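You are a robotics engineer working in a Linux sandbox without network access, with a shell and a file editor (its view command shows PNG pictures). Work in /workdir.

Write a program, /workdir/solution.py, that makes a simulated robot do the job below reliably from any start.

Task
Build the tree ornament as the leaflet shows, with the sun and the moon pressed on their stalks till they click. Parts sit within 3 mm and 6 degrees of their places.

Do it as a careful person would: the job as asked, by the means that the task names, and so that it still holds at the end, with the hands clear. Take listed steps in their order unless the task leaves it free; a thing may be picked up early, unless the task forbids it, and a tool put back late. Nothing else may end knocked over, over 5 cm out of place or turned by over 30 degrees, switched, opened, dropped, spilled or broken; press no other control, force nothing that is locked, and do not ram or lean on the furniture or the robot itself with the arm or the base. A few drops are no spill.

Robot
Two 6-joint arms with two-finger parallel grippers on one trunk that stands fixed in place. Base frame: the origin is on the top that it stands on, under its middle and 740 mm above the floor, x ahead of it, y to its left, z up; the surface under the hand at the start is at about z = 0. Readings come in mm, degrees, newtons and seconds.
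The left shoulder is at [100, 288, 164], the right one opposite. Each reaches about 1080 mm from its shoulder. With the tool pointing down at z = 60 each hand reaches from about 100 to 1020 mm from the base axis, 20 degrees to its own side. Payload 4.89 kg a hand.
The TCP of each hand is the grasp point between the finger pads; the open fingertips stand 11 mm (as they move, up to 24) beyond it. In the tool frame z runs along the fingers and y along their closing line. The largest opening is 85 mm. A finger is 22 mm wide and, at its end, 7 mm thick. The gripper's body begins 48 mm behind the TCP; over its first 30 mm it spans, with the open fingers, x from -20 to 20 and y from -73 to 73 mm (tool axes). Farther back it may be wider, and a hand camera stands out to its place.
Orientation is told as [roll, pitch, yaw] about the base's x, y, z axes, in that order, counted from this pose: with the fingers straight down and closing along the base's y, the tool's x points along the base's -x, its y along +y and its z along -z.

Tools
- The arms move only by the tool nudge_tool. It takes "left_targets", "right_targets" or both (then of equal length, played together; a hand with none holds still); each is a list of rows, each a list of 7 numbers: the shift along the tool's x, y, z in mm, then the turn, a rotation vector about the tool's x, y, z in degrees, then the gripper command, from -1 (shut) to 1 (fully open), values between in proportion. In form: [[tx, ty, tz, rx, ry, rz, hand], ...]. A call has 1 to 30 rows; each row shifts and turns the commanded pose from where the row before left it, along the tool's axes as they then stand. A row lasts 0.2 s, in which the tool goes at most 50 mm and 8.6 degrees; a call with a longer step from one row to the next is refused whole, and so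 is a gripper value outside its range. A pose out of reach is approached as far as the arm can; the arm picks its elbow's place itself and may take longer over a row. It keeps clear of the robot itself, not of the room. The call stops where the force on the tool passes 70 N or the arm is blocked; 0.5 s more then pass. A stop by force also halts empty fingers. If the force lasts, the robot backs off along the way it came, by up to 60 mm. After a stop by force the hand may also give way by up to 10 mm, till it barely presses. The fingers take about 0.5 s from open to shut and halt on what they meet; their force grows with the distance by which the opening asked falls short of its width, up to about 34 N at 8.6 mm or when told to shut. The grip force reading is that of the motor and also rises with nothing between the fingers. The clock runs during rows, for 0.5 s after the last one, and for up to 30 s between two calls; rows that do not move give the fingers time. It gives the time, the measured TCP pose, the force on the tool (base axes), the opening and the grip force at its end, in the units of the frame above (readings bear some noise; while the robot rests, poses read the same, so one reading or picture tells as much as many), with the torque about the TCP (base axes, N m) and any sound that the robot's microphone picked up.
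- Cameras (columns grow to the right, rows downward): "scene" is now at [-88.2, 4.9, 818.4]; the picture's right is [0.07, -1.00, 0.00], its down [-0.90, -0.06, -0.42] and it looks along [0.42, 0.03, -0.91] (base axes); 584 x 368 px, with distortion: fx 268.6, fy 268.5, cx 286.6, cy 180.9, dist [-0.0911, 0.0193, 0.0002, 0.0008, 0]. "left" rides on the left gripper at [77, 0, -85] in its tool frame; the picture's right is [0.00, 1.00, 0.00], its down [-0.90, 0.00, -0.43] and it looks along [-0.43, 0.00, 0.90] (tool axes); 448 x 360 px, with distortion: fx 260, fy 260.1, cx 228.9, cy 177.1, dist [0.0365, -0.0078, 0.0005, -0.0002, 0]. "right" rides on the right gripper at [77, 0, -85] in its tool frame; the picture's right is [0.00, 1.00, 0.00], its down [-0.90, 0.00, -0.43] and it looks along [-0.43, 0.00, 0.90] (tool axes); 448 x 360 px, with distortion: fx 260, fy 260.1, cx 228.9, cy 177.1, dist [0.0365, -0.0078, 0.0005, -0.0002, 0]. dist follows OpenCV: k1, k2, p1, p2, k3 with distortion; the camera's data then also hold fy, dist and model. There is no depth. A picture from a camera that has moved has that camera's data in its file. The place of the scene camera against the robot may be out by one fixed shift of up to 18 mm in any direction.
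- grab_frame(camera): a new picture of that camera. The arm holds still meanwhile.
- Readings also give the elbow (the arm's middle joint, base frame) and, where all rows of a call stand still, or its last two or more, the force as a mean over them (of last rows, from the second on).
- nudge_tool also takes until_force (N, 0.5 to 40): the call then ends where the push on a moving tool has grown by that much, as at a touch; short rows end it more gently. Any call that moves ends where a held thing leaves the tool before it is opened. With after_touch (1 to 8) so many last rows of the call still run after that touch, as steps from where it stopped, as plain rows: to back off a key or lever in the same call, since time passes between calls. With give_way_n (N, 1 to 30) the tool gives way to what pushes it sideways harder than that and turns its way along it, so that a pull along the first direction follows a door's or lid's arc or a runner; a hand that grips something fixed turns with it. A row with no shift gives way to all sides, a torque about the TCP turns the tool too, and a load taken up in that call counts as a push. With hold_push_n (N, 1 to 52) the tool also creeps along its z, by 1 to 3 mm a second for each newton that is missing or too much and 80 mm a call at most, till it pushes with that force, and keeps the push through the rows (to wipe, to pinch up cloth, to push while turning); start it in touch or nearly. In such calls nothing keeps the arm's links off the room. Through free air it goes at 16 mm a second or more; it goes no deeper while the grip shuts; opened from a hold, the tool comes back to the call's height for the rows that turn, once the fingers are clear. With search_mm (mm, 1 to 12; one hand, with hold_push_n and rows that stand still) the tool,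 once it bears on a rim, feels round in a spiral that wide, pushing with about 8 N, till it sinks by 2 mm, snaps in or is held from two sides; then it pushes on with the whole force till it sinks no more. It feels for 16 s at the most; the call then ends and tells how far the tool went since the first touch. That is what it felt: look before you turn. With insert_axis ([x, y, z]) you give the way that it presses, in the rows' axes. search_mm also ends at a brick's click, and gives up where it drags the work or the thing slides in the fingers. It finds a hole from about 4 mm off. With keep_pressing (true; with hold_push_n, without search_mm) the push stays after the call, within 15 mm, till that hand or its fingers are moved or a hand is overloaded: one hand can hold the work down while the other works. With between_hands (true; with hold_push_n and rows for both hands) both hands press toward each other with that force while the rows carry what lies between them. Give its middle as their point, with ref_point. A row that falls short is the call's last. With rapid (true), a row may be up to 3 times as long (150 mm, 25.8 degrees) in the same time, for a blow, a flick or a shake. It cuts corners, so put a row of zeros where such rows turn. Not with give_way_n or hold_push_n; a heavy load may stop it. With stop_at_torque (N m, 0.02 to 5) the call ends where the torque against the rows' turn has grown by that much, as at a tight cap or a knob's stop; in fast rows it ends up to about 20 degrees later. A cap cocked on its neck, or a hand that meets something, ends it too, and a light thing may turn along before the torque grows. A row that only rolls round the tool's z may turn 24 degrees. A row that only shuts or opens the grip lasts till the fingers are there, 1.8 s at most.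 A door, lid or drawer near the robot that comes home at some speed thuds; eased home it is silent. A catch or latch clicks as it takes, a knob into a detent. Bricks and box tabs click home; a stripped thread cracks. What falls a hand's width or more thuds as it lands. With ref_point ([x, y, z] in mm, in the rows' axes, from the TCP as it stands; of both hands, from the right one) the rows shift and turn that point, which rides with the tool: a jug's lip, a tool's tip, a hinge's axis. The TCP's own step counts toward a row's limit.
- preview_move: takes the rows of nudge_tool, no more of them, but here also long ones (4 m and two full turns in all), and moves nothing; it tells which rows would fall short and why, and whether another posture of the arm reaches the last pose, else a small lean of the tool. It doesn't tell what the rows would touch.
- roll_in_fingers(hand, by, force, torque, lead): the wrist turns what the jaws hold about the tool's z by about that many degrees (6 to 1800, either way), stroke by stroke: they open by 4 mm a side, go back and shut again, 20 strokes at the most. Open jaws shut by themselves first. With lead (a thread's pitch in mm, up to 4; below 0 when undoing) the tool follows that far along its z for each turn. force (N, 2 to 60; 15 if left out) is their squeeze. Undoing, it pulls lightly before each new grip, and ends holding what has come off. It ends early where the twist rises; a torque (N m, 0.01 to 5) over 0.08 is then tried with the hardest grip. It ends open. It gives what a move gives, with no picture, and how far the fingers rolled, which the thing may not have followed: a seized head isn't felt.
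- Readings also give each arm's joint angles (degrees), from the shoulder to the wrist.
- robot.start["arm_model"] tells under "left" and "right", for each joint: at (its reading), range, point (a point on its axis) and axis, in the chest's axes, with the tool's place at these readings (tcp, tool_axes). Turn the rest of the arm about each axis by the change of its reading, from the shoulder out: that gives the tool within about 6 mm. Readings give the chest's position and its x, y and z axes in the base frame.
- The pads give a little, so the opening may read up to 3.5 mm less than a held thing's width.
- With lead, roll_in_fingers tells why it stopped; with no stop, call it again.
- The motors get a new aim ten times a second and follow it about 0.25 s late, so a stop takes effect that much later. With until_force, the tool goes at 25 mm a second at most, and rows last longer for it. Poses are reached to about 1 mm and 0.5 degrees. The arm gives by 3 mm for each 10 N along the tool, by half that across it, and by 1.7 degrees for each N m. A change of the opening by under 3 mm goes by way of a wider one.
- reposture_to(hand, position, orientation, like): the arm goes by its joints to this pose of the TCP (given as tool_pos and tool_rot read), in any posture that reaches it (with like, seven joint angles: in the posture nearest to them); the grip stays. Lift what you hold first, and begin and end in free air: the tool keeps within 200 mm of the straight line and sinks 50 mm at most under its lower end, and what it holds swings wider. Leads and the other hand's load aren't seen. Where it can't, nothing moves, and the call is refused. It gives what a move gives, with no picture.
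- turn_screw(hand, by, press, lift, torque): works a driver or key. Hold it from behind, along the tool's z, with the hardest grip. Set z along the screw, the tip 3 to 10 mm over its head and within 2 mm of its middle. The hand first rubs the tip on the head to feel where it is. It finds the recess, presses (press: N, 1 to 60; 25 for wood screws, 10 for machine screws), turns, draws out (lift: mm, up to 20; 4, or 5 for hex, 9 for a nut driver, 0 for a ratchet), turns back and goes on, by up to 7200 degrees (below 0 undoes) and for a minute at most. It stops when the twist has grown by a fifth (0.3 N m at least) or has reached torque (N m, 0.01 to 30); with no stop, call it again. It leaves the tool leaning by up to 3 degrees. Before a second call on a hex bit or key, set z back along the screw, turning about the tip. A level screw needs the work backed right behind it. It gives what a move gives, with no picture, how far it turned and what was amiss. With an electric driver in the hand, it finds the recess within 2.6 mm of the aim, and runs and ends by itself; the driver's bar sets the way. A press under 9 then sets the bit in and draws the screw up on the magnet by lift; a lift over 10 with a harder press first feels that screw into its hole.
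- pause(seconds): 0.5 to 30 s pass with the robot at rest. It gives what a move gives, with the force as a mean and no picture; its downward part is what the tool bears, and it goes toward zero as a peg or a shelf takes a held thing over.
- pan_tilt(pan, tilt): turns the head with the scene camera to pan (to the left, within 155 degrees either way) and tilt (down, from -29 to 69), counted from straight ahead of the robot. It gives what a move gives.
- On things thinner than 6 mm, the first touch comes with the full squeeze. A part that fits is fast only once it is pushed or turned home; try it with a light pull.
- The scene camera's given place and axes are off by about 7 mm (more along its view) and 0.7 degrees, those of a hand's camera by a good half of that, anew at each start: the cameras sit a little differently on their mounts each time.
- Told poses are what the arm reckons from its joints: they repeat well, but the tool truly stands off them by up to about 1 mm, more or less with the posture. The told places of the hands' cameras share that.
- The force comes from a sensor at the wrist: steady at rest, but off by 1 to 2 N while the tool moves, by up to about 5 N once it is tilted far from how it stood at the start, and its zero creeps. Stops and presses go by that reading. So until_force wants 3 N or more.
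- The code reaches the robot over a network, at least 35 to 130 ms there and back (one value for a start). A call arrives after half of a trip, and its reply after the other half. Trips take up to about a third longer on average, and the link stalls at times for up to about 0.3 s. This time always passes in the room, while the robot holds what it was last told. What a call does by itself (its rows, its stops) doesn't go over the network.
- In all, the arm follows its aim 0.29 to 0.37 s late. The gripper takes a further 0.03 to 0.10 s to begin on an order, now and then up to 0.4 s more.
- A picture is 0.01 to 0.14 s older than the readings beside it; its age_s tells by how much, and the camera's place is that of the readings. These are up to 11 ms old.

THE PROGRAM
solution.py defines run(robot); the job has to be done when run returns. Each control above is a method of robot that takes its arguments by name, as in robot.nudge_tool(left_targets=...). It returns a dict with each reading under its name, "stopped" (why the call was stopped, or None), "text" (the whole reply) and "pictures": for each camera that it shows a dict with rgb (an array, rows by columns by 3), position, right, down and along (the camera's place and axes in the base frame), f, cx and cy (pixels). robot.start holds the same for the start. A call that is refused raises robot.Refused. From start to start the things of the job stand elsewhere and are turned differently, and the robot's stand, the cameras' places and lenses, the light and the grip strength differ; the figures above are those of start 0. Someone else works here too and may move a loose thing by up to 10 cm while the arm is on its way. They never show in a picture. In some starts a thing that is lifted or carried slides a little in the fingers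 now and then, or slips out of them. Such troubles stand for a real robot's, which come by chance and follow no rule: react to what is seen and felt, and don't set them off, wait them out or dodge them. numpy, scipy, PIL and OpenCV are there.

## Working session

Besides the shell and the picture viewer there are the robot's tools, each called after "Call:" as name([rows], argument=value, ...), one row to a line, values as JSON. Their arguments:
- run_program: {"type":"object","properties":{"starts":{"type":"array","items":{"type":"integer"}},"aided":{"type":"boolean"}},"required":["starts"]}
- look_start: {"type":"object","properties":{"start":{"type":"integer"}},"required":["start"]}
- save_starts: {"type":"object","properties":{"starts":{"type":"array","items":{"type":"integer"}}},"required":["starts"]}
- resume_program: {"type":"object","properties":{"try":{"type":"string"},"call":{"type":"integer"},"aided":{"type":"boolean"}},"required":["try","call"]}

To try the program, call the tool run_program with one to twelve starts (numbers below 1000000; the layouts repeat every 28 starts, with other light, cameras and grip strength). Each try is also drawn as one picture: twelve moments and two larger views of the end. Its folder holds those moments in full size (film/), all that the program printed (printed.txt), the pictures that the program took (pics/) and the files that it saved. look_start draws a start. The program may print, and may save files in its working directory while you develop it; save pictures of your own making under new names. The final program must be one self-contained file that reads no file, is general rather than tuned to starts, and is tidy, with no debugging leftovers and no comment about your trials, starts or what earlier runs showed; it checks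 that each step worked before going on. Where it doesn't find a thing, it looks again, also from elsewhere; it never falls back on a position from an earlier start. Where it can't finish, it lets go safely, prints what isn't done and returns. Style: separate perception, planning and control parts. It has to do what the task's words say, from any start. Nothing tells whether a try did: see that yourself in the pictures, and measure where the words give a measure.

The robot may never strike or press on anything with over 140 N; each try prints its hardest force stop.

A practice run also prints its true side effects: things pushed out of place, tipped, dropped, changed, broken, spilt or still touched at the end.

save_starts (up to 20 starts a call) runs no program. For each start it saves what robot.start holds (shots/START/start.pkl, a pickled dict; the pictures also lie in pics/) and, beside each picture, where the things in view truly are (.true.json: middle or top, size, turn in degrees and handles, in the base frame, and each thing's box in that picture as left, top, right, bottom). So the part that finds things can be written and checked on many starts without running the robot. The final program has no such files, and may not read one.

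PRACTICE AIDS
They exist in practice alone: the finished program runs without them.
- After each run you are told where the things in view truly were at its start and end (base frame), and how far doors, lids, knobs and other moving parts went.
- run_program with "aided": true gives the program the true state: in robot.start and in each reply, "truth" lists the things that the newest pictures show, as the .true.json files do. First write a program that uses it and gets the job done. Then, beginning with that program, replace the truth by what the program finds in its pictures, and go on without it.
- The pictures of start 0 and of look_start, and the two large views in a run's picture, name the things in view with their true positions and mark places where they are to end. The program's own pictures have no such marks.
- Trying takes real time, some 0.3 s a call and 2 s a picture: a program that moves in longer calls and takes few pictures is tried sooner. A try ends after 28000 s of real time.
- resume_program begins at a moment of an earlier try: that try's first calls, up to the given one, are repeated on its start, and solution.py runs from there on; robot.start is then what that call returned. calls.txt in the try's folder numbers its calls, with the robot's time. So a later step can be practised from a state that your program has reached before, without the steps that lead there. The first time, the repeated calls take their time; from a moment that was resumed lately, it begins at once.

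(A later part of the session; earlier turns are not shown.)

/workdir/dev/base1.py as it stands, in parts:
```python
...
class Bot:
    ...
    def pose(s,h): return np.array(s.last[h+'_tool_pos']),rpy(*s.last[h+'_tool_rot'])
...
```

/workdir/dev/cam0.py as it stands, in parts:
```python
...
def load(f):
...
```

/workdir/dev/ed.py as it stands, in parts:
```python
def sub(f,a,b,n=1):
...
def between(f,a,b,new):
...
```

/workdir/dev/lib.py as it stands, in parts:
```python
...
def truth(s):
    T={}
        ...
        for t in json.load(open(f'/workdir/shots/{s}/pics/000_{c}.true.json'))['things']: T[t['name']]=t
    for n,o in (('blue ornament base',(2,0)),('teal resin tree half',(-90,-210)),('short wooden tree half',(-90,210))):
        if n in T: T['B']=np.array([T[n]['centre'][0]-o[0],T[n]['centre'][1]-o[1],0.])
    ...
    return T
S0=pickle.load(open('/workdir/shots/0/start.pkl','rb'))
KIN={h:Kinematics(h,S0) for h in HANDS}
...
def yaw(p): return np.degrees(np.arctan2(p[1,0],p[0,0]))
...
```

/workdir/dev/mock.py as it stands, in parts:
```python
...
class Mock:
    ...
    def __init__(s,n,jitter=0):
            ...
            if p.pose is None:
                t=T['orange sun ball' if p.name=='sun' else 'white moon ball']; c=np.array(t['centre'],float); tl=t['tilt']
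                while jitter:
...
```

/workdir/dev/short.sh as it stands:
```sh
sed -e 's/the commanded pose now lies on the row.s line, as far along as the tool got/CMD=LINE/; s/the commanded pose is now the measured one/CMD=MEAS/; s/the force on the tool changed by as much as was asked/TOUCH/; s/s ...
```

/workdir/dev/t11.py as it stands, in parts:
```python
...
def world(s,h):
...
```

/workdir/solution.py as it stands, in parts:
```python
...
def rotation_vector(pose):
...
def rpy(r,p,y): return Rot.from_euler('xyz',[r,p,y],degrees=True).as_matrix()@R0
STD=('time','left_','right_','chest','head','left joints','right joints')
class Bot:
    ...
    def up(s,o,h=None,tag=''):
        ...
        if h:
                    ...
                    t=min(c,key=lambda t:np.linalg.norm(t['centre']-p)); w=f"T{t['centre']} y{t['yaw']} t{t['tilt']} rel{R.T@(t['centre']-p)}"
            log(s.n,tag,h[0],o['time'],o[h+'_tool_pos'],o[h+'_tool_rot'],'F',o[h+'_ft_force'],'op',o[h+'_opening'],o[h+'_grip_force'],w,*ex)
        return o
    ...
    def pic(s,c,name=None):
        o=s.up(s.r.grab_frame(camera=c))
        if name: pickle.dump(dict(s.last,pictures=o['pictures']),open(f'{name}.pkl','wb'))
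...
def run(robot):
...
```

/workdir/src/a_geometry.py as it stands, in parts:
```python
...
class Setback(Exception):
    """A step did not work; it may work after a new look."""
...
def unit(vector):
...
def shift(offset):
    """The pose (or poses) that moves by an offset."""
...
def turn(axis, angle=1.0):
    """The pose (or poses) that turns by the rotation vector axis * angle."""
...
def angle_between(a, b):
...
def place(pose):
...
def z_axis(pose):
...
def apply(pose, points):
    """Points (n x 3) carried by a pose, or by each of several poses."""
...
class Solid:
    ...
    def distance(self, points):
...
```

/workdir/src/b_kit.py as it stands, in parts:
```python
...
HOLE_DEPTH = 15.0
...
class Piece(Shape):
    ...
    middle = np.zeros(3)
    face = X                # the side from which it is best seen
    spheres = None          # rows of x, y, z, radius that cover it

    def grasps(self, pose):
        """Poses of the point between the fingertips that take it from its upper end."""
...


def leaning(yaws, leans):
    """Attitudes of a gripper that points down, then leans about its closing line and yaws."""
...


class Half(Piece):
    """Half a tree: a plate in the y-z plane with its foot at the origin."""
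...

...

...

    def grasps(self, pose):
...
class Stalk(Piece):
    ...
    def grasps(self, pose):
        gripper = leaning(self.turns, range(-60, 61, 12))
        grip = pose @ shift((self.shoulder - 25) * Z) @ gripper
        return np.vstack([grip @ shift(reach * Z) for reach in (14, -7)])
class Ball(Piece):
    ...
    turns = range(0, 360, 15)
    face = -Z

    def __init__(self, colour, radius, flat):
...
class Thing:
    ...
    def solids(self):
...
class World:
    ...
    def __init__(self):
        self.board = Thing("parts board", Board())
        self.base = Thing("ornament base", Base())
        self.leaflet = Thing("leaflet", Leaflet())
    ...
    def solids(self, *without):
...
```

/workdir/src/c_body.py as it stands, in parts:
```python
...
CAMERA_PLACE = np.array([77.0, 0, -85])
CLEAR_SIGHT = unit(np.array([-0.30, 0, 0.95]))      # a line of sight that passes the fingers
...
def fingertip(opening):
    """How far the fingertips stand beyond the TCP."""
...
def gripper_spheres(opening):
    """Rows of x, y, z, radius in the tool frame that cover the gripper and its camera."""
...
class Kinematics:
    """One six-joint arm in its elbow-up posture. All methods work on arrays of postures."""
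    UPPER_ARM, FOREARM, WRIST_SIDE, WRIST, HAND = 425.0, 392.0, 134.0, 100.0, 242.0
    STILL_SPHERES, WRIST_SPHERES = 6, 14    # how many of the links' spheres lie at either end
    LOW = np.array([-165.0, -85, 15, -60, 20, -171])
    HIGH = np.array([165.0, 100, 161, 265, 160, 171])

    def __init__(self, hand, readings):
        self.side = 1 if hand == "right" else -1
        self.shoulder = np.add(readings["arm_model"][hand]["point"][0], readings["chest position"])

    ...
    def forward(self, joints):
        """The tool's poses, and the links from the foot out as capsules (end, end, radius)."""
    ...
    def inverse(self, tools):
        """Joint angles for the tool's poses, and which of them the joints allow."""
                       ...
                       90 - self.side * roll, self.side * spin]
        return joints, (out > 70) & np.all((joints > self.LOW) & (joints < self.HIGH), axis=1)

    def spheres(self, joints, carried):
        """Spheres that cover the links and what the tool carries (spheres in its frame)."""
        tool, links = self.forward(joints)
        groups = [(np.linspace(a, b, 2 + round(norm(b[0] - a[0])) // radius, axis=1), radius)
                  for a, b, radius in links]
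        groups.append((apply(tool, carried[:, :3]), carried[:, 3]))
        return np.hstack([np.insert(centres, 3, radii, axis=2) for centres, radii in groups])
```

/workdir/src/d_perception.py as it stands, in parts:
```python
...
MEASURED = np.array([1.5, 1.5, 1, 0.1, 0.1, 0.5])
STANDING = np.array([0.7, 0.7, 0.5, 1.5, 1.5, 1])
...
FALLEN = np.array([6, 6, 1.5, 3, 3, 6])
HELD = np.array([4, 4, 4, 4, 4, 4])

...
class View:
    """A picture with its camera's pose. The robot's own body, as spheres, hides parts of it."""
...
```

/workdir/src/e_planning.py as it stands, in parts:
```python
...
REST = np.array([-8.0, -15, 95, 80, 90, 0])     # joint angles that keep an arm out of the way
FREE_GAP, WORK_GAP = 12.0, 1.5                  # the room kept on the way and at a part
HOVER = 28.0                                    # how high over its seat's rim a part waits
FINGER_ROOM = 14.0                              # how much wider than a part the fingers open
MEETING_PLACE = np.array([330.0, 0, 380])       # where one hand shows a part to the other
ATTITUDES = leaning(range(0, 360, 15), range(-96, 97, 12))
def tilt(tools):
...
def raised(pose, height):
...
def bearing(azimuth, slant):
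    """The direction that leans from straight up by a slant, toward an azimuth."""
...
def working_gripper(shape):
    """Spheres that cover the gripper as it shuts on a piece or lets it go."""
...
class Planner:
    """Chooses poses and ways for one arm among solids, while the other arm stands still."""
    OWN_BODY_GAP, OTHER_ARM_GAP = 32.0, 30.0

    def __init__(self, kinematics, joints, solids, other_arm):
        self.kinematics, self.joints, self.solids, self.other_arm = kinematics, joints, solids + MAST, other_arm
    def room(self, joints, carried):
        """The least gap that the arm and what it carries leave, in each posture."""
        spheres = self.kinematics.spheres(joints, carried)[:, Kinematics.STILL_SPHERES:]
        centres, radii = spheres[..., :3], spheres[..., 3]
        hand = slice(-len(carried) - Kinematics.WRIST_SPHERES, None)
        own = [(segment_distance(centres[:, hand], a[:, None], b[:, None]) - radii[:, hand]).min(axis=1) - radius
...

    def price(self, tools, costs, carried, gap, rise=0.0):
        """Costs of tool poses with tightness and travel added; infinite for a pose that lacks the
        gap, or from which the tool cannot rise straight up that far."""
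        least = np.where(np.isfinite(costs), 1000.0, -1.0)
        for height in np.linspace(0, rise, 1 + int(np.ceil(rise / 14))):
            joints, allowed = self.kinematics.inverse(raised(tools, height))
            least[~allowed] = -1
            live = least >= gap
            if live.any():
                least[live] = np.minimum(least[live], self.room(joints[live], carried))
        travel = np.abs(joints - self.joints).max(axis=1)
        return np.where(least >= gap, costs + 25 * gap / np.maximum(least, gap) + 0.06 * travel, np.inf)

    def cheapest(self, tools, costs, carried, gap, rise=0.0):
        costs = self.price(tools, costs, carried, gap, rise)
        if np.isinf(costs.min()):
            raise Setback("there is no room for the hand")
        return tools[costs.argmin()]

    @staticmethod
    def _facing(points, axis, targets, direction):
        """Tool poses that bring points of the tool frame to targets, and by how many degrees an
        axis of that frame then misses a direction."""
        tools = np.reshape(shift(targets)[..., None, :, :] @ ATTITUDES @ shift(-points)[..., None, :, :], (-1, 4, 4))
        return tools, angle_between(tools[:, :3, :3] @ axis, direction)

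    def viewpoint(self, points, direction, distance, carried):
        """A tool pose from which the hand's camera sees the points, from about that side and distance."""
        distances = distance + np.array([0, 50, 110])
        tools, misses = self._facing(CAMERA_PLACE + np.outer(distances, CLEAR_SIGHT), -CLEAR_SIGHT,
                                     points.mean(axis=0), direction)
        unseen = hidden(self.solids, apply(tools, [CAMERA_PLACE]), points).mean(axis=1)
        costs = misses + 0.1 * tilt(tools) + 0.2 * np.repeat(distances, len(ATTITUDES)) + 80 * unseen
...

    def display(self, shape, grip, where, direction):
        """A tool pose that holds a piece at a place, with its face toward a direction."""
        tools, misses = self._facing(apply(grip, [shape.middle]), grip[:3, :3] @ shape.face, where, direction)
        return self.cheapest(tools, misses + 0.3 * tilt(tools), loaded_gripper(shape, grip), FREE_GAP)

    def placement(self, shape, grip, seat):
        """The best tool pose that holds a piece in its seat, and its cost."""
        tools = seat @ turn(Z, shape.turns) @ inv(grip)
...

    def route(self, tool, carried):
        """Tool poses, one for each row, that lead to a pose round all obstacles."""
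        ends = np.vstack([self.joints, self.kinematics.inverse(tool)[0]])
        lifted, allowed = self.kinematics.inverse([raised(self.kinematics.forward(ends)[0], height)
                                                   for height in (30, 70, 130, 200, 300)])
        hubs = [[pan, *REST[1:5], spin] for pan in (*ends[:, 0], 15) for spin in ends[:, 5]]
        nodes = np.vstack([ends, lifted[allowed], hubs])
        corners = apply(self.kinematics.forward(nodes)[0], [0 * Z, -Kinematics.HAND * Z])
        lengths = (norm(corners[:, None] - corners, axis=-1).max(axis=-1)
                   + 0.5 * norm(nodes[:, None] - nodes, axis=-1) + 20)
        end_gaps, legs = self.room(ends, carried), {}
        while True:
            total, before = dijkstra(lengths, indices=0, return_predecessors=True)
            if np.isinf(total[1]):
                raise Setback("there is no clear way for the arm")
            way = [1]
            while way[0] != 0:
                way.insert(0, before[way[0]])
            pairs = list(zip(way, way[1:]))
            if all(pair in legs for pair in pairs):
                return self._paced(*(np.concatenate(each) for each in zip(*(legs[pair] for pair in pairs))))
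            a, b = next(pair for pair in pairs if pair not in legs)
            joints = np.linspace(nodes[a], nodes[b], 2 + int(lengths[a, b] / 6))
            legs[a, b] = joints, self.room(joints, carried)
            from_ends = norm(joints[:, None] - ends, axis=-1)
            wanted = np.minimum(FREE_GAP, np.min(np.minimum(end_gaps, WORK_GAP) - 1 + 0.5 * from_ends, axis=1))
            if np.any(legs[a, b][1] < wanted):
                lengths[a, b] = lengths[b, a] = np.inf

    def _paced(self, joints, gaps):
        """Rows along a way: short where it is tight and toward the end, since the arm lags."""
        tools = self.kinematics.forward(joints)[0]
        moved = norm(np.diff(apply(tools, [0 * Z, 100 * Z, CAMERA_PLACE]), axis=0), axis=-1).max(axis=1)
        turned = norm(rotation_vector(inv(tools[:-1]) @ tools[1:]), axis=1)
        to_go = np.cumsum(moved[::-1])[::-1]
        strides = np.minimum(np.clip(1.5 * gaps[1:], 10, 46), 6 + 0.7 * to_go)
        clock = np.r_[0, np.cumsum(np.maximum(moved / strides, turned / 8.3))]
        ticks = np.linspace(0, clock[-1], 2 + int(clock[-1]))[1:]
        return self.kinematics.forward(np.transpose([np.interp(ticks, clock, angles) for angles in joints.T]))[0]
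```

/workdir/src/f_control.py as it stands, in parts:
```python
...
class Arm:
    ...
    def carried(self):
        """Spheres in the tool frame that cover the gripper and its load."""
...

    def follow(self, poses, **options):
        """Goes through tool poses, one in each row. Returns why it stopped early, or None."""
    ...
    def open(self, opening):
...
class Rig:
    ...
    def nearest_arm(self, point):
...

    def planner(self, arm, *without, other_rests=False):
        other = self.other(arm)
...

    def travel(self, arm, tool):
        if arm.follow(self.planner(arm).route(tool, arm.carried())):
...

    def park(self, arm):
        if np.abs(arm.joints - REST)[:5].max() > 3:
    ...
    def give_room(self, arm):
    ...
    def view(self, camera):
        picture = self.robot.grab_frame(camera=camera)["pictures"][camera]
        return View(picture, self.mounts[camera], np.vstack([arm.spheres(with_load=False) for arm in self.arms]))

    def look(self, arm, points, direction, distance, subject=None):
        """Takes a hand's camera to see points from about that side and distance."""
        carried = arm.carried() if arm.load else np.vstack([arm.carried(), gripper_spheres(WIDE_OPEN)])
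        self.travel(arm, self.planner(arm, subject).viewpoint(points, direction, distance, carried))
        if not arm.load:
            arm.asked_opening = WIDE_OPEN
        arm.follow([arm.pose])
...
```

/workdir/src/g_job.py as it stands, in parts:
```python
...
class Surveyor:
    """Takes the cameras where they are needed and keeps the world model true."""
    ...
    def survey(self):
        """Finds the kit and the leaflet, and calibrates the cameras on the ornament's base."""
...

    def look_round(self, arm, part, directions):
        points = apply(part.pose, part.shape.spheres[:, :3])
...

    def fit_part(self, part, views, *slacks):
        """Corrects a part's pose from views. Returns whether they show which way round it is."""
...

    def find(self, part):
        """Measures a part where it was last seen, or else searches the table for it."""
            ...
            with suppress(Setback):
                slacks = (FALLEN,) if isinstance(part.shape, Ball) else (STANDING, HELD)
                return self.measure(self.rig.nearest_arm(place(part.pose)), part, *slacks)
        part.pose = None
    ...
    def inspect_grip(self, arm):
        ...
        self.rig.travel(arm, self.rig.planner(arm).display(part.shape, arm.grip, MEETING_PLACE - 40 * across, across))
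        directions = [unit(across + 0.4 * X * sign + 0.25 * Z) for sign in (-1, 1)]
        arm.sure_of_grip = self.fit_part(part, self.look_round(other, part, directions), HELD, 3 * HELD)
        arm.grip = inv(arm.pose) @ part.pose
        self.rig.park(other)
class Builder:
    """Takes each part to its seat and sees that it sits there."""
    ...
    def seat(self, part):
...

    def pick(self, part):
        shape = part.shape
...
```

```bash
cd /workdir && cat > dev/t13.py <<'E'
__name__='x'; exec(open('dev/mock.py').read())
R=Mock(8); b=Builder(R); b.surveyor.survey(); part=b.world.parts[2]; print(part.name,place(part.pose)); arm=b.rig.arms[0]
pl=b.rig.planner(arm,part,other_rests=True); sh=part.shape
tools = sh.grasps(part.pose) @ shift(-fingertip(sh.width) * Z); q,ok=arm.kinematics.inverse(tools); C=working_gripper(sh); g=pl.room(q,C)
for i in np.argsort(-g)[:8]:
    c=apply(tools[i],C[:,:3]); D=np.array([s.distance(c)-C[:,3] for s in pl.solids]); a,k=np.unravel_index(D.argmin(),D.shape)
    print(ok[i],g[i].round(1),tilt(tools[i]).round(),yaw(tools[i]).round(),C[k],place(pl.solids[a].pose),pl.solids[a].half, [pl.room(arm.kinematics.inverse(raised(tools[i],h))[0],C)[0].round(1) for h in (11,22,33,43)])
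E
python dev/t13.py
```

```text
moon [ 338. -212.   27.]
True 1.3 36.0 90.0 [-5.   27.7  10.51  7.5 ] [ 385. -240.   15.] [15. 30. 15.] [np.float64(5.5), np.float64(8.8), np.float64(8.9), np.float64(8.9)]
True 1.3 36.0 -90.0 [  5.   -27.7   10.51   7.5 ] [ 385. -240.   15.] [15. 30. 15.] [np.float64(5.5), np.float64(8.8), np.float64(8.9), np.float64(8.9)]
True 1.1 24.0 90.0 [ 5.   27.7  10.51  7.5 ] [ 385. -240.   15.] [15. 30. 15.] [np.float64(1.5), np.float64(2.3), np.float64(8.0), np.float64(8.0)]
True 1.1 24.0 -90.0 [ -5.   -27.7   10.51   7.5 ] [ 385. -240.   15.] [15. 30. 15.] [np.float64(1.5), np.float64(2.3), np.float64(8.0), np.float64(8.0)]
True 0.1 48.0 -90.0 [ -7.    23.   -25.92  12.5 ] [269.   -30.    27.75] [ 46.   145.    12.25] [np.float64(4.6), np.float64(8.8), np.float64(9.3), np.float64(9.3)]
True -0.9 0.0 -15.0 [ -40.    0. -102.   28.] [ 290.   -240.    110.65] [ 3.   21.3  18.35] [np.float64(8.0), np.float64(12.0), np.float64(13.3), np.float64(13.8)]
True -1.0 36.0 90.0 [-5.   27.7  10.51  7.5 ] [ 385. -240.   15.] [15. 30. 15.] [np.float64(3.9), np.float64(8.8), np.float64(8.8), np.float64(8.8)]
True -1.0 36.0 -90.0 [  5.   -27.7   10.51   7.5 ] [ 385. -240.   15.] [15. 30. 15.] [np.float64(3.9), np.float64(8.8), np.float64(8.8), np.float64(8.8)]
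```

```bash
cd /workdir && sed -i 's/^FINGER_ROOM = 14.0 /FINGER_ROOM = 8.0  /' src/e_planning.py && export OMP_NUM_THREADS=1 OPENBLAS_NUM_THREADS=1; (python dev/mock.py 0 - $(seq 0 13) > /tmp/a.txt & python dev/mock.py 0 - $(seq 14 27) > /tmp/b.txt; wait; cat /tmp/a.txt /tmp/b.txt | cut -c1-260)
```

```text
0 sim 405 cpu 16 pics 61 ss:l24>24 sw:l10>10
1 sim 398 cpu 16 pics 61
2 sim 177 cpu 16 pics 28 ss:l0 Trying again: there is no clear way for the arm. Giving up: the sun could not be seated. Not done: sun, short wooden half, right wooden half, left wooden half, teal resin half, left resin half, right resin half.
3 sim 421 cpu 19 pics 104 ss:l24>24 mm:r12>12 Trying again: the short wooden half was not found. Giving up: the short wooden half could not be seated. Not done: short wooden half, right wooden half, left wooden half, teal resin half, left resin half, right res
4 sim 424 cpu 19 pics 103 ss:l24>24 Trying again: the short wooden half was not found. Giving up: the short wooden half could not be seated. Not done: short wooden half, right wooden half, left wooden half, teal resin half, left resin half, right resin half.
5 sim 424 cpu 19 pics 104 ss:l24>24 mm:l36>36 Trying again: the short wooden half was not found. Giving up: the short wooden half could not be seated. Not done: short wooden half, right wooden half, left wooden half, teal resin half, left resin half, right res
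6 sim 395 cpu 15 pics 61
7 sim 131 cpu 15 pics 22 ls:r12>12 mm:r48 Trying again: there is no clear way for the arm. Giving up: the moon could not be seated. Not done: moon, sun, short wooden half, right wooden half, left wooden half, teal resin half, left resin half, right resin half.
8 sim 408 cpu 16 pics 61 mm:r24>24 ss:l24>24
9 sim 419 cpu 21 pics 103 ss:l24>24 Trying again: the short wooden half was not found. Giving up: the short wooden half could not be seated. Not done: short wooden half, right wooden half, left wooden half, teal resin half, left resin half, right resin half.
10 sim 137 cpu 18 pics 22 mm:r48 Trying again: there is no clear way for the arm. Giving up: the moon could not be seated. Not done: moon, sun, short wooden half, right wooden half, left wooden half, teal resin half, left resin half, right resin half.
11 sim 400 cpu 18 pics 61 mm:r12>12
12 sim 392 cpu 18 pics 61 ss:l12>12
13 sim 405 cpu 18 pics 61
14 sim 412 cpu 19 pics 103 ss:l24>24 Trying again: the short wooden half was not found. Giving up: the short wooden half could not be seated. Not done: short wooden half, right wooden half, left wooden half, teal resin half, left resin half, right resin half.
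15 sim 423 cpu 20 pics 104 ss:l24>24 mm:r12>12 ss:r12>12 Trying again: the short wooden half was not found. Giving up: the short wooden half could not be seated. Not done: short wooden half, right wooden half, left wooden half, teal resin half, left resin half
16 sim 416 cpu 15 pics 61 ls:r24>24 tr:r10>10
17 sim 419 cpu 19 pics 104 ss:l24>24 Trying again: the short wooden half was not found. Giving up: the short wooden half could not be seated. Not done: short wooden half, right wooden half, left wooden half, teal resin half, left resin half, right resin half.
18 sim 400 cpu 16 pics 61 mm:l12>12
19 sim 280 cpu 16 pics 43 ss:l24>24 Trying again: no hand can get at the moon. Giving up: the moon could not be seated. Not done: moon, sun, short wooden half, right wooden half, left wooden half, teal resin half, left resin half, right resin half.
20 sim 198 cpu 8 pics 43 ss:l24>24 Trying again: no hand can get at the moon. Giving up: the moon could not be seated. Not done: moon, sun, short wooden half, right wooden half, left wooden half, teal resin half, left resin half, right resin half.
21 sim 487 cpu 17 pics 68 ls:r24>24 mm:l12>12 ss:r60>60 ss:r12>12 tr:r10>10
22 sim 403 cpu 16 pics 61 ls:r24>24 mm:l12>12 tr:r10>10
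23 sim 250 cpu 20 pics 35 mm:r60>60 mm:r12>42 ss:l48 Trying again: there is no clear way for the arm. Giving up: the sun could not be seated. Not done: sun, short wooden half, right wooden half, left wooden half, teal resin half, left resin half, right resin h
24 sim 398 cpu 18 pics 61 mm:r12>12 ss:r12>12
25 sim 411 cpu 19 pics 61 ls:r24>24 tr:r10>10
26 sim 420 cpu 22 pics 104 ss:l24>24 mm:l12>12 Trying again: the short wooden half was not found. Giving up: the short wooden half could not be seated. Not done: short wooden half, right wooden half, left wooden half, teal resin half, left resin half, right re
27 sim 399 cpu 18 pics 61 mm:l12>12 ss:l12>12
```

```bash
cd /workdir && cat > dev/t13.py <<'E'
__name__='x'; exec(open('dev/mock.py').read())
def why(pl,q,C):
    sp=pl.kinematics.spheres(q,C)[0][6:]; D=np.array([s.distance(sp[:,:3])-sp[:,3] for s in pl.solids]); a,k=np.unravel_index(D.argmin(),D.shape)
    O=norm(sp[:,None,:3]-pl.other_arm[:,:3],axis=2)-sp[:,3:]-pl.other_arm[:,3]
    return f'room {pl.room(q[None],C)[0]:.1f} world {D.min():.1f} sph{k} r{sp[k,3]} {place(pl.solids[a].pose).round()} other {O.min()-30:.1f}'
_r=Planner.route; seen=set()
def route(self,tool,carried):
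    try: return _r(self,tool,carried)
    except Setback:
        q=self.kinematics.inverse(tool)[0][0]; k=tuple(q.round())
        if k not in seen: seen.add(k); print('NOWAY',self.kinematics.side,self.joints.round(),why(self,self.joints,carried),'->',q.round(),place(tool).round(),why(self,q,carried),[f.name for f in traceback.extract_stack()[-5:-2]])
        raise
Planner.route=route
_g=Planner.grasp
def grasp(self,sh,pose,seat,rise):
    r=_g(self,sh,pose,seat,rise); k=(self.kinematics.side,*place(pose).round())
    if np.isinf(r[1]) and k not in seen and norm(place(pose)-self.kinematics.shoulder)<600:
        seen.add(k); tools = sh.grasps(pose) @ shift(-fingertip(sh.width) * Z); q,ok=self.kinematics.inverse(tools); C=working_gripper(sh); g=self.room(q,C)-100*~ok
        for i in np.argsort(-g)[:4]: print('NOGRASP',np.array(k),tilt(tools[i]).round(),q[i].round(),why(self,q[i],C))
    return r
Planner.grasp=grasp
Builder.ATTEMPTS=3
for n in sys.argv[2:]:
    print('---',n); seen.clear(); R=Mock(int(n),int(sys.argv[1])); run(R)
E
export OMP_NUM_THREADS=1; python dev/t13.py 0 2 7 3 19 20 | grep -v "^Trying\|^Not done\|^Giving"
```

```text
--- 2
NOWAY 1 [ -8. -15.  95.  80.  90.   0.] room 104.1 world 104.1 sph0 r60.0 [  0.   0. -50.] other 202.0 -> [   9.   11.  145.  261.   25. -167.] [313. -22. 344.] room 16.3 world 52.8 sph35 r40.0 [ 340. -240.  111.] other 16.3 ['inspect_grip', 'look_round', 'look']
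--- 7
NOWAY 1 [ -78.  -15.  151.   96.   60. -148.] room 9.7 world 42.0 sph95 r14.0 [  0.   0. -50.] other 428.8 -> [ 47.   8.  72.  62. 106. -40.] [330. -32. 398.] room 104.1 world 104.1 sph0 r60.0 [  0.   0. -50.] other 138.3 ['mount', 'deliver', 'inspect_grip']
--- 3
NOWAY -1 [ 29. -45. 145.  99.  90. -31.] room 31.1 world 45.5 sph44 r4.0 [240. 230. 113.] other 337.6 -> [ 97.   6. 135.  94. 134. -33.] [ 64. 183.  92.] room 53.1 world 53.1 sph42 r40.0 [-82.   0. 450.] other 258.9 ['measure', 'look_round', 'look']
--- 19
NOGRASP [   1.  150. -327.   13.] 24.0 [ 23. -29. 160. 115. 109. 131.] room -2.4 world -1.8 sph98 r7.5 [235.  20.   7.] other 370.9
NOGRASP [   1.  150. -327.   13.] 36.0 [ 32. -12. 155. 114. 114. -37.] room -3.8 world -3.8 sph84 r7.5 [235.  20.   7.] other 322.3
NOGRASP [   1.  150. -327.   13.] 36.0 [ 32. -12. 155. 114. 114. 143.] room -3.8 world -3.8 sph98 r7.5 [235.  20.   7.] other 322.3
NOGRASP [   1.  150. -327.   13.] 36.0 [ 33. -13. 154. 113. 113. -36.] room -3.9 world -3.9 sph84 r7.5 [235.  20.   7.] other 321.0
--- 20
NOGRASP [ -1. 197. 277.  27.] 12.0 [ 17. -27. 155. 120.  98. 138.] room -2.5 world -2.5 sph136 r24.0 [240. 230. 113.] other 369.6
NOGRASP [ -1. 197. 277.  27.] 12.0 [ 14. -27. 155. 118.  96. 149.] room -3.9 world -3.9 sph45 r4.0 [195. 315.  15.] other 383.5
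NOGRASP [ -1. 197. 277.  27.] 12.0 [ 10. -28. 155. 116.  94. 161.] room -4.0 world -4.0 sph45 r4.0 [195. 315.  15.] other 380.6
NOGRASP [ -1. 197. 277.  27.] 12.0 [ 14. -27. 155. 119.  96. 149.] room -4.2 world -4.2 sph72 r7.5 [195. 315.  15.] other 383.4
```

```bash
cd /workdir && python - <<'E'
exec(open('/workdir/dev/ed.py').read())
import pickle; print(pickle.load(open('/workdir/shots/0/start.pkl','rb'))['arm_model']['left']['range'])
sub('c_body.py','''    LOW = np.array([-165.0, -85, 15, -60, 20, -171])
    HIGH = np.array([165.0, 100, 161, 265, 160, 171])''','''    LOW = np.array([-120.0, -85, 15, -20, 22, -171])
    HIGH = np.array([130.0, 100, 161, 215, 158, 171])''')
between('b_kit.py','def leaning(','class Half','''def leaning(yaws, leans, rolls=(0,)):
    """Attitudes of a gripper that points down, leans about its closing line, rolls across it and yaws."""
    attitudes = turn(Z, yaws)[:, None, None] @ turn(X, rolls)[:, None] @ turn(Y, np.add(leans, 180))
    return attitudes.reshape(-1, 4, 4)


''')
sub('b_kit.py','''        gripper = leaning(self.turns, range(-60, 61, 12))
        grip = shift(place(pose))''','''        gripper = leaning(range(0, 360, 10), range(-63, 64, 9), range(-32, 33, 8))
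        grip = shift(place(pose))''')
between('e_planning.py','    def price(','    def cheapest','''    def price(self, tools, costs, carried, gap, rise=0.0):
        """Costs of tool poses with travel and tightness added. A cost is infinite where the tool
        lacks the gap on its way straight up by the rise, or where cheaper poses will do."""
        joints, allowed = self.kinematics.inverse(tools)
        costs = np.where(allowed, costs + np.abs(joints - self.joints) @ self.TRAVEL_COSTS, np.inf)
        order = np.argsort(costs)[:np.isfinite(costs).sum()]
        prices = np.full(len(tools), np.inf)
        for live in np.array_split(order, 1 + len(order) // 200):
            least = np.full(len(live), np.inf)
            for height in np.linspace(0, rise, 1 + int(np.ceil(rise / 14))):
                joints, allowed = self.kinematics.inverse(raised(tools[live], height))
                least = np.minimum(least, self.room(joints, carried) * allowed)
                live, least = live[least >= gap], least[least >= gap]
            prices[live] = costs[live] + 30 * gap / least
            if np.isfinite(prices).sum() >= 10:
                break
        return prices

''')
sub('e_planning.py','''    OWN_BODY_GAP, OTHER_ARM_GAP = 32.0, 30.0
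''','''    OWN_BODY_GAP, OTHER_ARM_GAP = 32.0, 30.0
    TRAVEL_COSTS = np.array([0.12, 0.03, 0.03, 0.05, 0.05, 0.04])       # for each degree of each joint
''')
sub('c_body.py','''        groups = [(np.linspace(a, b, 2 + round(norm(b[0] - a[0])) // radius, axis=1), radius)
                  for a, b, radius in links]
''','''        groups = [(np.linspace(a, b, count, axis=1), radius) for (a, b, radius), count in zip(links, self.SPHERES)]
''')
between('c_body.py','    STILL_SPHERES,','    LOW =','    SPHERES = (2, 4, 4, 10, 4, 12, 5, 5, 4)     # how many cover each link\n')
sub('e_planning.py','[:, Kinematics.STILL_SPHERES:]','[:, sum(Kinematics.SPHERES[:2]):]')
sub('e_planning.py','Kinematics.WRIST_SPHERES','sum(Kinematics.SPHERES[6:])')
between('e_planning.py','    @staticmethod\n    def _facing','        unseen = ','''    @staticmethod
    def _facing(points, axis, targets, directions):
        """Tool poses that bring points of the tool frame to targets, and by how many degrees an
        axis of that frame then misses the nearest of the directions."""
        tools = np.reshape(shift(targets)[..., None, :, :] @ ATTITUDES @ shift(-points)[..., None, :, :], (-1, 4, 4))
        return tools, angle_between(tools[:, None, :3, :3] @ axis, directions).min(axis=1)

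    def viewpoint(self, points, directions, distance, carried):
        """A tool pose whose camera sees the points from about that far off, in one of the directions."""
        distances = distance + np.array([0, 50, 110])
        tools, misses = self._facing(CAMERA_PLACE + np.outer(distances, CLEAR_SIGHT), -CLEAR_SIGHT,
                                     points.mean(axis=0), directions)
''')
between('e_planning.py','    def route(','    def _paced','''    def route(self, tool, carried):
        """Tool poses, one for each row, that lead round all obstacles to a pose."""
        ends = np.vstack([self.joints, self.kinematics.inverse(tool)[0]])
        stops = self._stops(ends)
        nodes = np.vstack([ends, stops[self.room(stops, carried) > FREE_GAP / 3]])
        for gap in (FREE_GAP, FREE_GAP / 3):
            legs = self._shortest_way(nodes, carried, gap)
            if legs:
                return self._paced(*map(np.concatenate, zip(*legs)))
        raise Setback("there is no clear way for the arm")

    def _stops(self, ends):
        """Postures that a way may pass: above and round both ends, and high over the table."""
        offsets = np.vstack([np.outer((30, 70, 130, 200, 300), Z), 120 * bearing(np.arange(0, 360, 72), 50)])
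        beside, allowed = self.kinematics.inverse(shift(offsets)[:, None] @ self.kinematics.forward(ends)[0])
        high = np.array([[pan, *REST[1:5], spin] for pan in (*ends[:, 0], 15) for spin in ends[:, 5]])
        return np.vstack([beside[allowed], high, (ends + high[[0, 3]]) / 2])

    def _shortest_way(self, nodes, carried, gap):
        """Postures and gaps along each leg from the first node to the second, or None. A leg is
        checked only when the shortest way wants it; next to a tight end it may be tight too."""
        hands = apply(self.kinematics.forward(nodes)[0], [0 * Z, -Kinematics.HAND * Z])
        lengths = norm(hands[:, None] - hands, axis=-1).max(axis=-1) + norm(nodes[:, None] - nodes, axis=-1) / 2 + 20
        end_gaps, legs = np.minimum(self.room(nodes[:2], carried), WORK_GAP) - 1, {}
        while len(legs) < 250:
            totals, previous = dijkstra(lengths, indices=0, return_predecessors=True)
            if np.isinf(totals[1]):
                break
            way = [(previous[1], 1)]
            while way[0][0] != 0:
                way.insert(0, (previous[way[0][0]], way[0][0]))
            if all(leg in legs for leg in way):
                return [legs[leg] for leg in way]
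            a, b = next(leg for leg in way if leg not in legs)
            joints = np.linspace(nodes[a], nodes[b], 2 + int(lengths[a, b] / 6))
            legs[a, b] = joints, self.room(joints, carried)
            near_ends = np.min(end_gaps + norm(joints[:, None] - nodes[:2], axis=-1) / 2, axis=1)
            if np.any(legs[a, b][1] < np.minimum(gap, near_ends)):
                lengths[a, b] = lengths[b, a] = np.inf
        return None

''')
between('f_control.py','    def look(','        carried = ','''    def look(self, arm, points, directions, distance, subject=None):
        """Takes a hand's camera to see points from about that far off, in one of the directions."""
''')
sub('f_control.py','.viewpoint(points, direction, distance','.viewpoint(points, directions, distance')
between('g_job.py','    def look_round(','    def fit_part','''    def look_round(self, arm, part, directions, count, spacing):
        """Views of a part from up to so many of the directions, that many degrees apart."""
        points = apply(part.pose, part.shape.spheres[:, :3])
        views = []
        while len(views) < count and len(directions):
            views.append(self.rig.look(arm, points, directions, 160 + norm(np.ptp(points, axis=0)) / 3, part))
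            angles = angle_between(directions, views[-1].eye - points.mean(axis=0))
            directions = directions[angles > max(spacing, angles.min())]
        return views

    def measure(self, arm, part, *slacks):
        """Looks closely at a part from several sides and corrects its pose."""
        self.rig.give_room(arm)
        directions = bearing(np.arange(0, 360, 15), 45)
        if isinstance(part.shape, Half):
            directions = directions[np.abs(directions @ part.pose[:3, 0]) > 0.45]
        if isinstance(part.shape, Ball) and not part.clicked:
            views = self.look_round(arm, part, bearing(np.arange(0, 360, 15), 52), 3, 70)
        else:
            views = self.look_round(arm, part, directions, 2, 50)
        self.fit_part(part, views, *slacks)

''')
sub('g_job.py','''        directions = [unit(across + 0.4 * X * sign + 0.25 * Z) for sign in (-1, 1)]
        arm.sure_of_grip = self.fit_part(part, self.look_round(other, part, directions), HELD, 3 * HELD)
''','''        directions = bearing(arm.kinematics.side * np.arange(50, 150, 10), 80)
        arm.sure_of_grip = self.fit_part(part, self.look_round(other, part, directions, 2, 40), HELD, 3 * HELD)
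''')
E
cat > dev/mocks.sh <<'E'
#!/bin/bash
# mocks.sh jitter drop starts...
export OMP_NUM_THREADS=1 OPENBLAS_NUM_THREADS=1
j=$1; d=$2; shift; shift; a=("$@"); h=$(( (${#a[@]}+1)/2 ))
python dev/mock.py $j $d ${a[@]:0:$h} > /tmp/a.txt & python dev/mock.py $j $d ${a[@]:$h} > /tmp/b.txt; wait; cat /tmp/a.txt /tmp/b.txt | sed 's/Not done.*//; s/Trying again: //g' | cut -c1-300
E
chmod +x dev/mocks.sh; dev/mocks.sh 0 - 2 3 7 10 19 20 21 23
```

```text
[[-170.0, 170.0], [-95.0, 112.0], [0.0, 0.0], [2.0, 164.0], [-66.0, 273.0], [-170.0, 170.0], [-175.0, 175.0]]
2 sim 489 cpu 15 pics 68 ss:l0>60 ss:l36>3
3 sim 437 cpu 14 pics 60 ss:l12>12 mm:r9>9 sw:l10>10
7 sim 171 cpu 19 pics 30 mm:r45 there is no clear way for the arm. Giving up: the moon could not be seated. 
10 sim 473 cpu 15 pics 67 mm:r54>48 mm:r27>18
19 sim 226 cpu 27 pics 43 ss:l12>12 no hand can get at the moon. Giving up: the moon could not be seated. 
20 sim 241 cpu 31 pics 43 ss:l12>12 no hand can get at the moon. Giving up: the moon could not be seated. 
21 sim 516 cpu 17 pics 68 ls:r24>24 mm:l8>8 ss:r63>48 ss:r9>9 tr:r10>10
23 sim 283 cpu 51 pics 39 mm:r54>48 mm:r18>36 mm:r18>17 ss:l63 there is no clear way for the arm. Giving up: the sun could not be seated. 
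```

```bash
cd /workdir && export OMP_NUM_THREADS=1; sed -i 's/g=self.room(q,C)-100\*~ok/g=np.concatenate([self.room(x,C) for x in np.array_split(q,30)])-100*~ok/; s/why(self,q\[i\],C))$/why(self,q[i],C),[(self.room(k2[0],C)*k2[1]).round(1).item() for h in (11,22,33,43) for k2 in [self.kinematics.inverse(raised(tools[i],h))]])/' dev/t13.py; (python dev/t13.py 0 7 19 > /tmp/a.txt & python dev/t13.py 0 23 20 > /tmp/b.txt; wait; cat /tmp/a.txt /tmp/b.txt | grep -v "^Trying\|^Not done\|^Giving")
```

```text
--- 7
NOWAY -1 [  8.  16.  98.   8.  23. -15.] room 19.3 world 60.4 sph46 r4.0 [330. -40. 380.] other 19.3 -> [ 70. -28. 123. 148. 124.  23.] [199.  36. 463.] room 32.7 world 104.1 sph0 r60.0 [  0.   0. -50.] other 32.7 ['inspect_grip', 'look_round', 'look']
--- 19
NOGRASP [   1.  150. -327.   13.] 28.0 [ 23. -22. 157. 113. 108. -56.] room 0.7 world 1.2 sph80 r7.5 [235.  20.   7.] other 366.4 [1.7, 2.0, -1.2, -3.3]
NOGRASP [   1.  150. -327.   13.] 28.0 [ 23. -22. 157. 113. 108. 124.] room 0.7 world 1.2 sph102 r7.5 [235.  20.   7.] other 366.4 [1.7, 2.0, -1.2, -3.3]
NOGRASP [   1.  150. -327.   13.] 37.0 [ 30. -11. 153. 112. 112. -46.] room -0.2 world -0.2 sph80 r7.5 [235.  20.   7.] other 327.4 [2.5, 4.7, 7.8, 11.5]
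NOGRASP [   1.  150. -327.   13.] 37.0 [ 30. -11. 153. 112. 112. 134.] room -0.2 world -0.2 sph102 r7.5 [235.  20.   7.] other 327.4 [2.5, 4.7, 7.7, 9.2]
--- 23
NOWAY -1 [ 97.  11. 135.  91. 127. -23.] room 41.0 world 41.0 sph95 r19.0 [  0.   0. -50.] other 267.1 -> [ 31. -10.  95.  88.  78. 107.] [331.  42. 391.] room 104.1 world 104.1 sph0 r60.0 [  0.   0. -50.] other 232.4 ['mount', 'deliver', 'inspect_grip']
--- 20
NOGRASP [ -1. 197. 277.  27.] 24.0 [ 37. -19. 156. 129. 113.  66.] room -0.0 world -0.0 sph93 r4.0 [195. 315.  15.] other 325.9 [7.0, 7.2, 7.2, 8.0]
NOGRASP [ -1. 197. 277.  27.] 24.0 [  37.  -19.  156.  129.  113. -114.] room -0.0 world -0.0 sph86 r4.0 [195. 315.  15.] other 325.9 [7.0, 7.2, 7.2, 8.0]
NOGRASP [ -1. 197. 277.  27.] 24.0 [  31.  -15.  151.  120.  108. -137.] room -0.0 world -0.0 sph48 r4.0 [235.  20.   7.] other 334.3 [7.0, 7.0, 7.1, 8.3]
NOGRASP [ -1. 197. 277.  27.] 24.0 [ 37. -19. 156. 129. 113.  18.] room -0.0 world -0.0 sph131 r4.0 [235.  20.   7.] other 325.6 [3.3, 5.6, 8.0, 11.5]
```

```bash
cd /workdir && cat > dev/t14.py <<'E'
import sys; sys.argv=['',0]; exec(open('dev/t13.py').read())
R=Mock(23); b=Builder(R); b.surveyor.survey(); arm=b.rig.arms[1]; pl=b.rig.planner(arm); C=gripper_spheres(38)
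print([(p.name,place(p.pose)) for p in b.world.parts[:4]])
for q in np.linspace([97,11,135,91,127,-23],[31,-10,95,88,78,107],12): print(q.round(),why(pl,q,C))
print(arm.kinematics.inverse(arm.kinematics.forward([97,11,135,91,127,-23])[0]))
E
python dev/t14.py
```

```text
[('short stalk', array([245., 315.,  14.])), ('long stalk', array([ 245., -275.,   14.])), ('moon', array([ 202., -348.,   13.])), ('sun', array([ 56., 228.,  17.]))]
[ 97.  11. 135.  91. 127. -23.] room 14.7 world 14.7 sph44 r4.0 [ 56. 228.  17.] other 265.6
[ 91.   9. 131.  91. 123. -11.] room 6.2 world 6.2 sph39 r40.0 [-82.   0. 450.] other 213.6
[ 85.   7. 128.  90. 118.   1.] room -52.4 world -52.4 sph39 r40.0 [-82.   0. 450.] other 171.4
[ 79.   5. 124.  90. 114.  12.] room -13.2 world -13.2 sph38 r40.0 [-82.   0. 450.] other 131.3
[ 73.   3. 120.  90. 109.  24.] room 25.0 world 25.0 sph79 r12.5 [-22.   0.  98.] other 112.6
[ 67.   1. 117.  90. 105.  36.] room 39.2 world 39.2 sph82 r12.5 [-22.   0.  98.] other 119.7
[ 61.  -0. 113.  89. 100.  48.] room 75.5 world 75.5 sph72 r7.5 [-22.   0.  98.] other 149.9
[ 55.  -2. 110.  89.  96.  60.] room 104.1 world 104.1 sph0 r60.0 [  0.   0. -50.] other 173.5
[ 49.  -4. 106.  89.  91.  72.] room 104.1 world 104.1 sph0 r60.0 [  0.   0. -50.] other 192.2
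[ 43.  -6. 102.  89.  87.  83.] room 104.1 world 104.1 sph0 r60.0 [  0.   0. -50.] other 211.0
[37. -8. 99. 88. 82. 95.] room 104.1 world 104.1 sph0 r60.0 [  0.   0. -50.] other 242.9
[ 31. -10.  95.  88.  78. 107.] room 96.6 world 96.6 sph3 r60.0 [ 56. 228.  17.] other 229.5
(array([[ 97.,  11., 135.,  91., 127., -23.]]), array([ True]))
```

```bash
cd /workdir && python - <<'E'
exec(open('/workdir/dev/ed.py').read())
sub('c_body.py','''        return joints, (out > 70) & np.all(''','''        ahead_of_mast = x + self.shoulder[0] > -50
        return joints, ahead_of_mast & (out > 70) & np.all(''')
sub('e_planning.py','FREE_GAP, WORK_GAP =','ALOFT = np.array([30.0, -25, 75, 50, 90, 0])    # the same with its shoulder drawn back from the table\nFREE_GAP, WORK_GAP =')
between('e_planning.py','    def display(','        return self.cheapest(tools, misses + 0.3','''    def display(self, shape, grip, where, direction):
        """A tool pose that holds a piece at a place, with its telling side toward a direction."""
        if isinstance(shape, Ball):
            tools, misses = self._facing(place(grip), -z_axis(grip), where, direction)
        else:
            tools, misses = self._facing(apply(grip, [shape.middle]), Y, where, np.array([direction, -direction]))
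''')
sub('b_kit.py','    face = X                # the side from which it is best seen\n','')
sub('b_kit.py','    face = -Z\n','')
sub('d_perception.py','HELD = np.array([4, 4, 4, 4, 4, 4])','DISTURBED = np.array([4, 4, 4, 4, 4, 4])\nDISPLAYED = np.array([5, 0.3, 5, 0.2, 5, 0.2])')
sub('g_job.py','(STANDING, HELD)','(STANDING, DISTURBED)')
between('g_job.py','        directions = bearing(arm.kinematics.side * np.arange(50','        arm.grip = inv(arm.pose) @ part.pose','''        views = self.look_round(other, part, np.array([across + 0.2 * Z]))
        arm.sure_of_grip = self.fit_part(part, views, DISPLAYED, 3 * DISPLAYED)
''')
sub('g_job.py','directions, count, spacing):','directions, count=1, spacing=0):')
between('f_control.py','    def planner(','    def travel','''    def planner(self, arm, *without, other_at=None):
        other = self.other(arm)
        spheres = other.kinematics.spheres(other.joints if other_at is None else other_at, other.carried())[0]
        return Planner(arm.kinematics, arm.joints, self.world.solids(arm.load, *without), spheres)

''')
between('f_control.py','    def park(','    def view','''    def park(self, arm, posture=REST):
        if np.abs(arm.joints - posture)[:5].max() > 3:
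            self.travel(arm, arm.kinematics.forward(posture)[0][0])

    def give_room(self, arm, posture=REST):
        self.park(self.other(arm), posture)

''')
between('f_control.py','    def spheres(','    def follow','''    def spheres(self):
        return self.kinematics.spheres(self.joints, gripper_spheres(self.opening))[0]

''')
sub('f_control.py','arm.spheres(with_load=False)','arm.spheres()')
sub('g_job.py','''corrects its pose."""
        self.rig.give_room(arm)
        directions''','''corrects its pose."""
        directions''')
sub('g_job.py','''    def find(self, part):''','''    def visit(self, part, *slacks):
        arm = self.rig.nearest_arm(place(part.pose))
        self.rig.give_room(arm)
        self.measure(arm, part, *slacks)

    def find(self, part):''')
sub('g_job.py','self.measure(self.rig.nearest_arm(place(part.pose)), part,','self.visit(part,',2)
between('g_job.py','    def pick(','        arm.asked_opening =','''    def choose_grasp(self, part, rise):
        """The arm and tool pose for taking a part: the nearer arm if it can, else the farther one."""
        near = self.rig.nearest_arm(place(part.pose))
        for arm, posture in ((near, REST), (self.rig.other(near), REST), (self.rig.other(near), ALOFT)):
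            tool, cost = self.rig.planner(arm, part, other_at=posture).grasp(part.shape, part.pose, self.seat(part), rise)
            if np.isfinite(cost):
                self.rig.give_room(arm, posture)
                planned_for = place(part.pose)
                if arm is not near:
                    self.surveyor.measure(arm, part, MEASURED)
                return arm, shift(place(part.pose) - planned_for) @ tool
        raise Setback(f"no hand can get at the {part.name}")

    def pick(self, part):
        shape = part.shape
        rise = HOLE_DEPTH + HOVER
        arm, tool = self.choose_grasp(part, rise)
''')
E
dev/mocks.sh 0 - 7 19 20 23
```

```text
7 sim 492 cpu 22 pics 65 mm:r45>60 mm:r27>32 tr:r10>10
19 sim 459 cpu 15 pics 64 ss:l12>12 mm:l20>20 ss:r8>8 sw:l10>10
20 sim 467 cpu 15 pics 64 ss:l12>12 mm:r9>9 ss:l9>9 sw:l10>10
23 sim 581 cpu 14 pics 74 mm:r54>48 mm:r18>36 mm:r18>17 ss:l36>60 ss:l9>28
```

```bash
cd /workdir && cat > dev/wrap.py <<'E'


# ---- development logging (not part of the final program) ----
import sys as _s, pickle as _p, time as _t, traceback as _tb, re as _re
np.set_printoptions(precision=1, suppress=True, linewidth=200)
_LOG = open('log.txt', 'w'); _S = dict(t=0, truth=[], n=0, k=0, rig=None, pic=0); _REC = []
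def _log(*a): _LOG.write(' '.join(map(str, (_S['k'], f"{_S['t']:.0f}s", *a))) + '\n'); _LOG.flush()
_print = print
def print(*a): _log('PRINT', *a); _print(*a)
_NAMES = {'short stalk': 'short walnut', 'long stalk': 'long walnut', 'moon': 'white moon', 'sun': 'orange sun', 'short wooden half': 'short wooden', 'right wooden half': 'tall', 'left wooden half': 'tall', 'teal resin half': 'teal', 'left resin half': 'green', 'right resin half': 'green', 'ornament base': 'blue orn', 'parts board': 'ornament parts'}
def _vs(thing):
    if thing.pose is None or thing.name not in _NAMES: return ''
    sh = thing.shape; m = (sh.radius - sh.flat) / 2 * Z if isinstance(sh, Ball) else sh.middle if isinstance(sh, Piece) else (2, 0, 28) if isinstance(sh, Base) else (0, 0, 15)
    c = apply(thing.pose, [m])[0]; T = [t for t in _S['truth'] if t['name'].startswith(_NAMES[thing.name])]
    s = f'{thing.name} {c} tilt {angle_between(z_axis(thing.pose), Z):.1f}'
    if T: t = min(T, key=lambda t: norm(t['centre'] - c)); s += f" ERR {c - t['centre']} ttilt {t['tilt']}"
    return s
class _Robot:
    def __init__(s, r): s.r = r; s.start = r.start; s.Refused = r.Refused
    def __getattr__(s, name):
        def call(**k):
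            o = getattr(s.r, name)(**k); _S['k'] += 1; _S['t'] = o.get('time', _S['t']); _S['truth'] = o.get('truth', _S['truth']); _S['o'] = o
            if name == 'grab_frame': _S['pic'] += 1
            return o
        return call
_read = Arm._read
def _r(self, o):
    _read(self, o)
    if o is not _S.get('o'): return
    h = self.hand; st = [f.name for f in _tb.extract_stack()[-6:-2] if not f.name.startswith('_')]
    ex = ' '.join(l for l in o['text'].split('\n') if not l.startswith(('time', 'left_', 'right_', 'chest', 'head', 'left joints', 'right joints')))
    ex = _re.sub(r'\((left|right) hand\): |; the commanded pose.*', '', ex).replace('the force on the tool changed by as much as was asked', 'TOUCH')
    if self.load: self.load.pose = self.pose @ self.grip
    _log(h[0], '.'.join(st[-3:]), place(self.pose), 'F', np.array(o[h + '_ft_force']), 'op', o[h + '_opening'], o[h + '_grip_force'], _vs(self.load) if self.load else '', ex)
Arm._read = _r
_vi = View.__init__
def _v(self, picture, mount, spheres): _vi(self, picture, mount, spheres); self.n = _S['pic']; _REC.append(('view', self.n, mount, spheres.astype(np.float32)))
View.__init__ = _v
def _sol(solids): return np.array([np.r_[s.pose.ravel(), s.half, s.radius] for s in solids], np.float32)
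def _nm(shape): return next((k for k, v in globals().items() if v is shape), type(shape).__name__)
_fit = fit_outline
def fit_outline(views, shape, pose, slack, solids, mount_slack=FIXED):
    _REC.append(('fit', _S['k'], [v.n for v in views], _nm(shape), pose, slack, _sol(solids), mount_slack, _S['truth']))
    p, a = _fit(views, shape, pose, slack, solids, mount_slack)
    _log('FIT', _nm(shape), [v.n for v in views], f'agree {a:.2f} moved', place(p - pose), rotation_vector(p @ inv(pose)), *(['mount', place(views[0].mount), rotation_vector(views[0].mount)] if np.any(mount_slack) else []))
    return p, a
_ref = Surveyor.refine
def _rf(self, thing, *a, **k): r = _ref(self, thing, *a, **k); _log('SEEN', _vs(thing)); return r
Surveyor.refine = _rf
_spot = spot
def spot(view, shape, solids, *a, **k):
    r = _spot(view, shape, solids, *a, **k); _REC.append(('spot', _S['k'], view.n, _nm(shape), view.mount, _sol(solids))); _log('SPOT', _nm(shape), view.n, *[place(p).round() for p in r]); return r
_sock = find_socket
def find_socket(*a):
    r = _sock(*a); _log('SOCKET', None if r is None else f'{angle_between(r, -Z):.0f}'); return r
_run = run
def run(robot):
    try: _run(_Robot(robot))
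    except Exception: _log(_tb.format_exc()); raise
    finally: _log('CPU', round(_t.process_time())); _p.dump(_REC, open('rec.dat', 'wb'))
E
cat > dev/build.sh <<'E'
#!/bin/bash
cd /workdir; python - "$@" <<'P'
import glob,sys
s='\n\n\n'.join(open(f).read().strip('\n') for f in sorted(glob.glob('src/*.py')))+'\n'
if sys.argv[1:]!=['final']: s+=open('dev/wrap.py').read()+''.join(open(f).read() for f in sys.argv[1:])
compile(s,'x','exec'); open('solution.py','w').write(s); print(s.count('\n'),'lines')
P
E
chmod +x dev/build.sh; dev/build.sh; df -h /workdir | tail -1
```

```text
1360 lines
/dev/vda        252G  1.6G   80G   2% /
```

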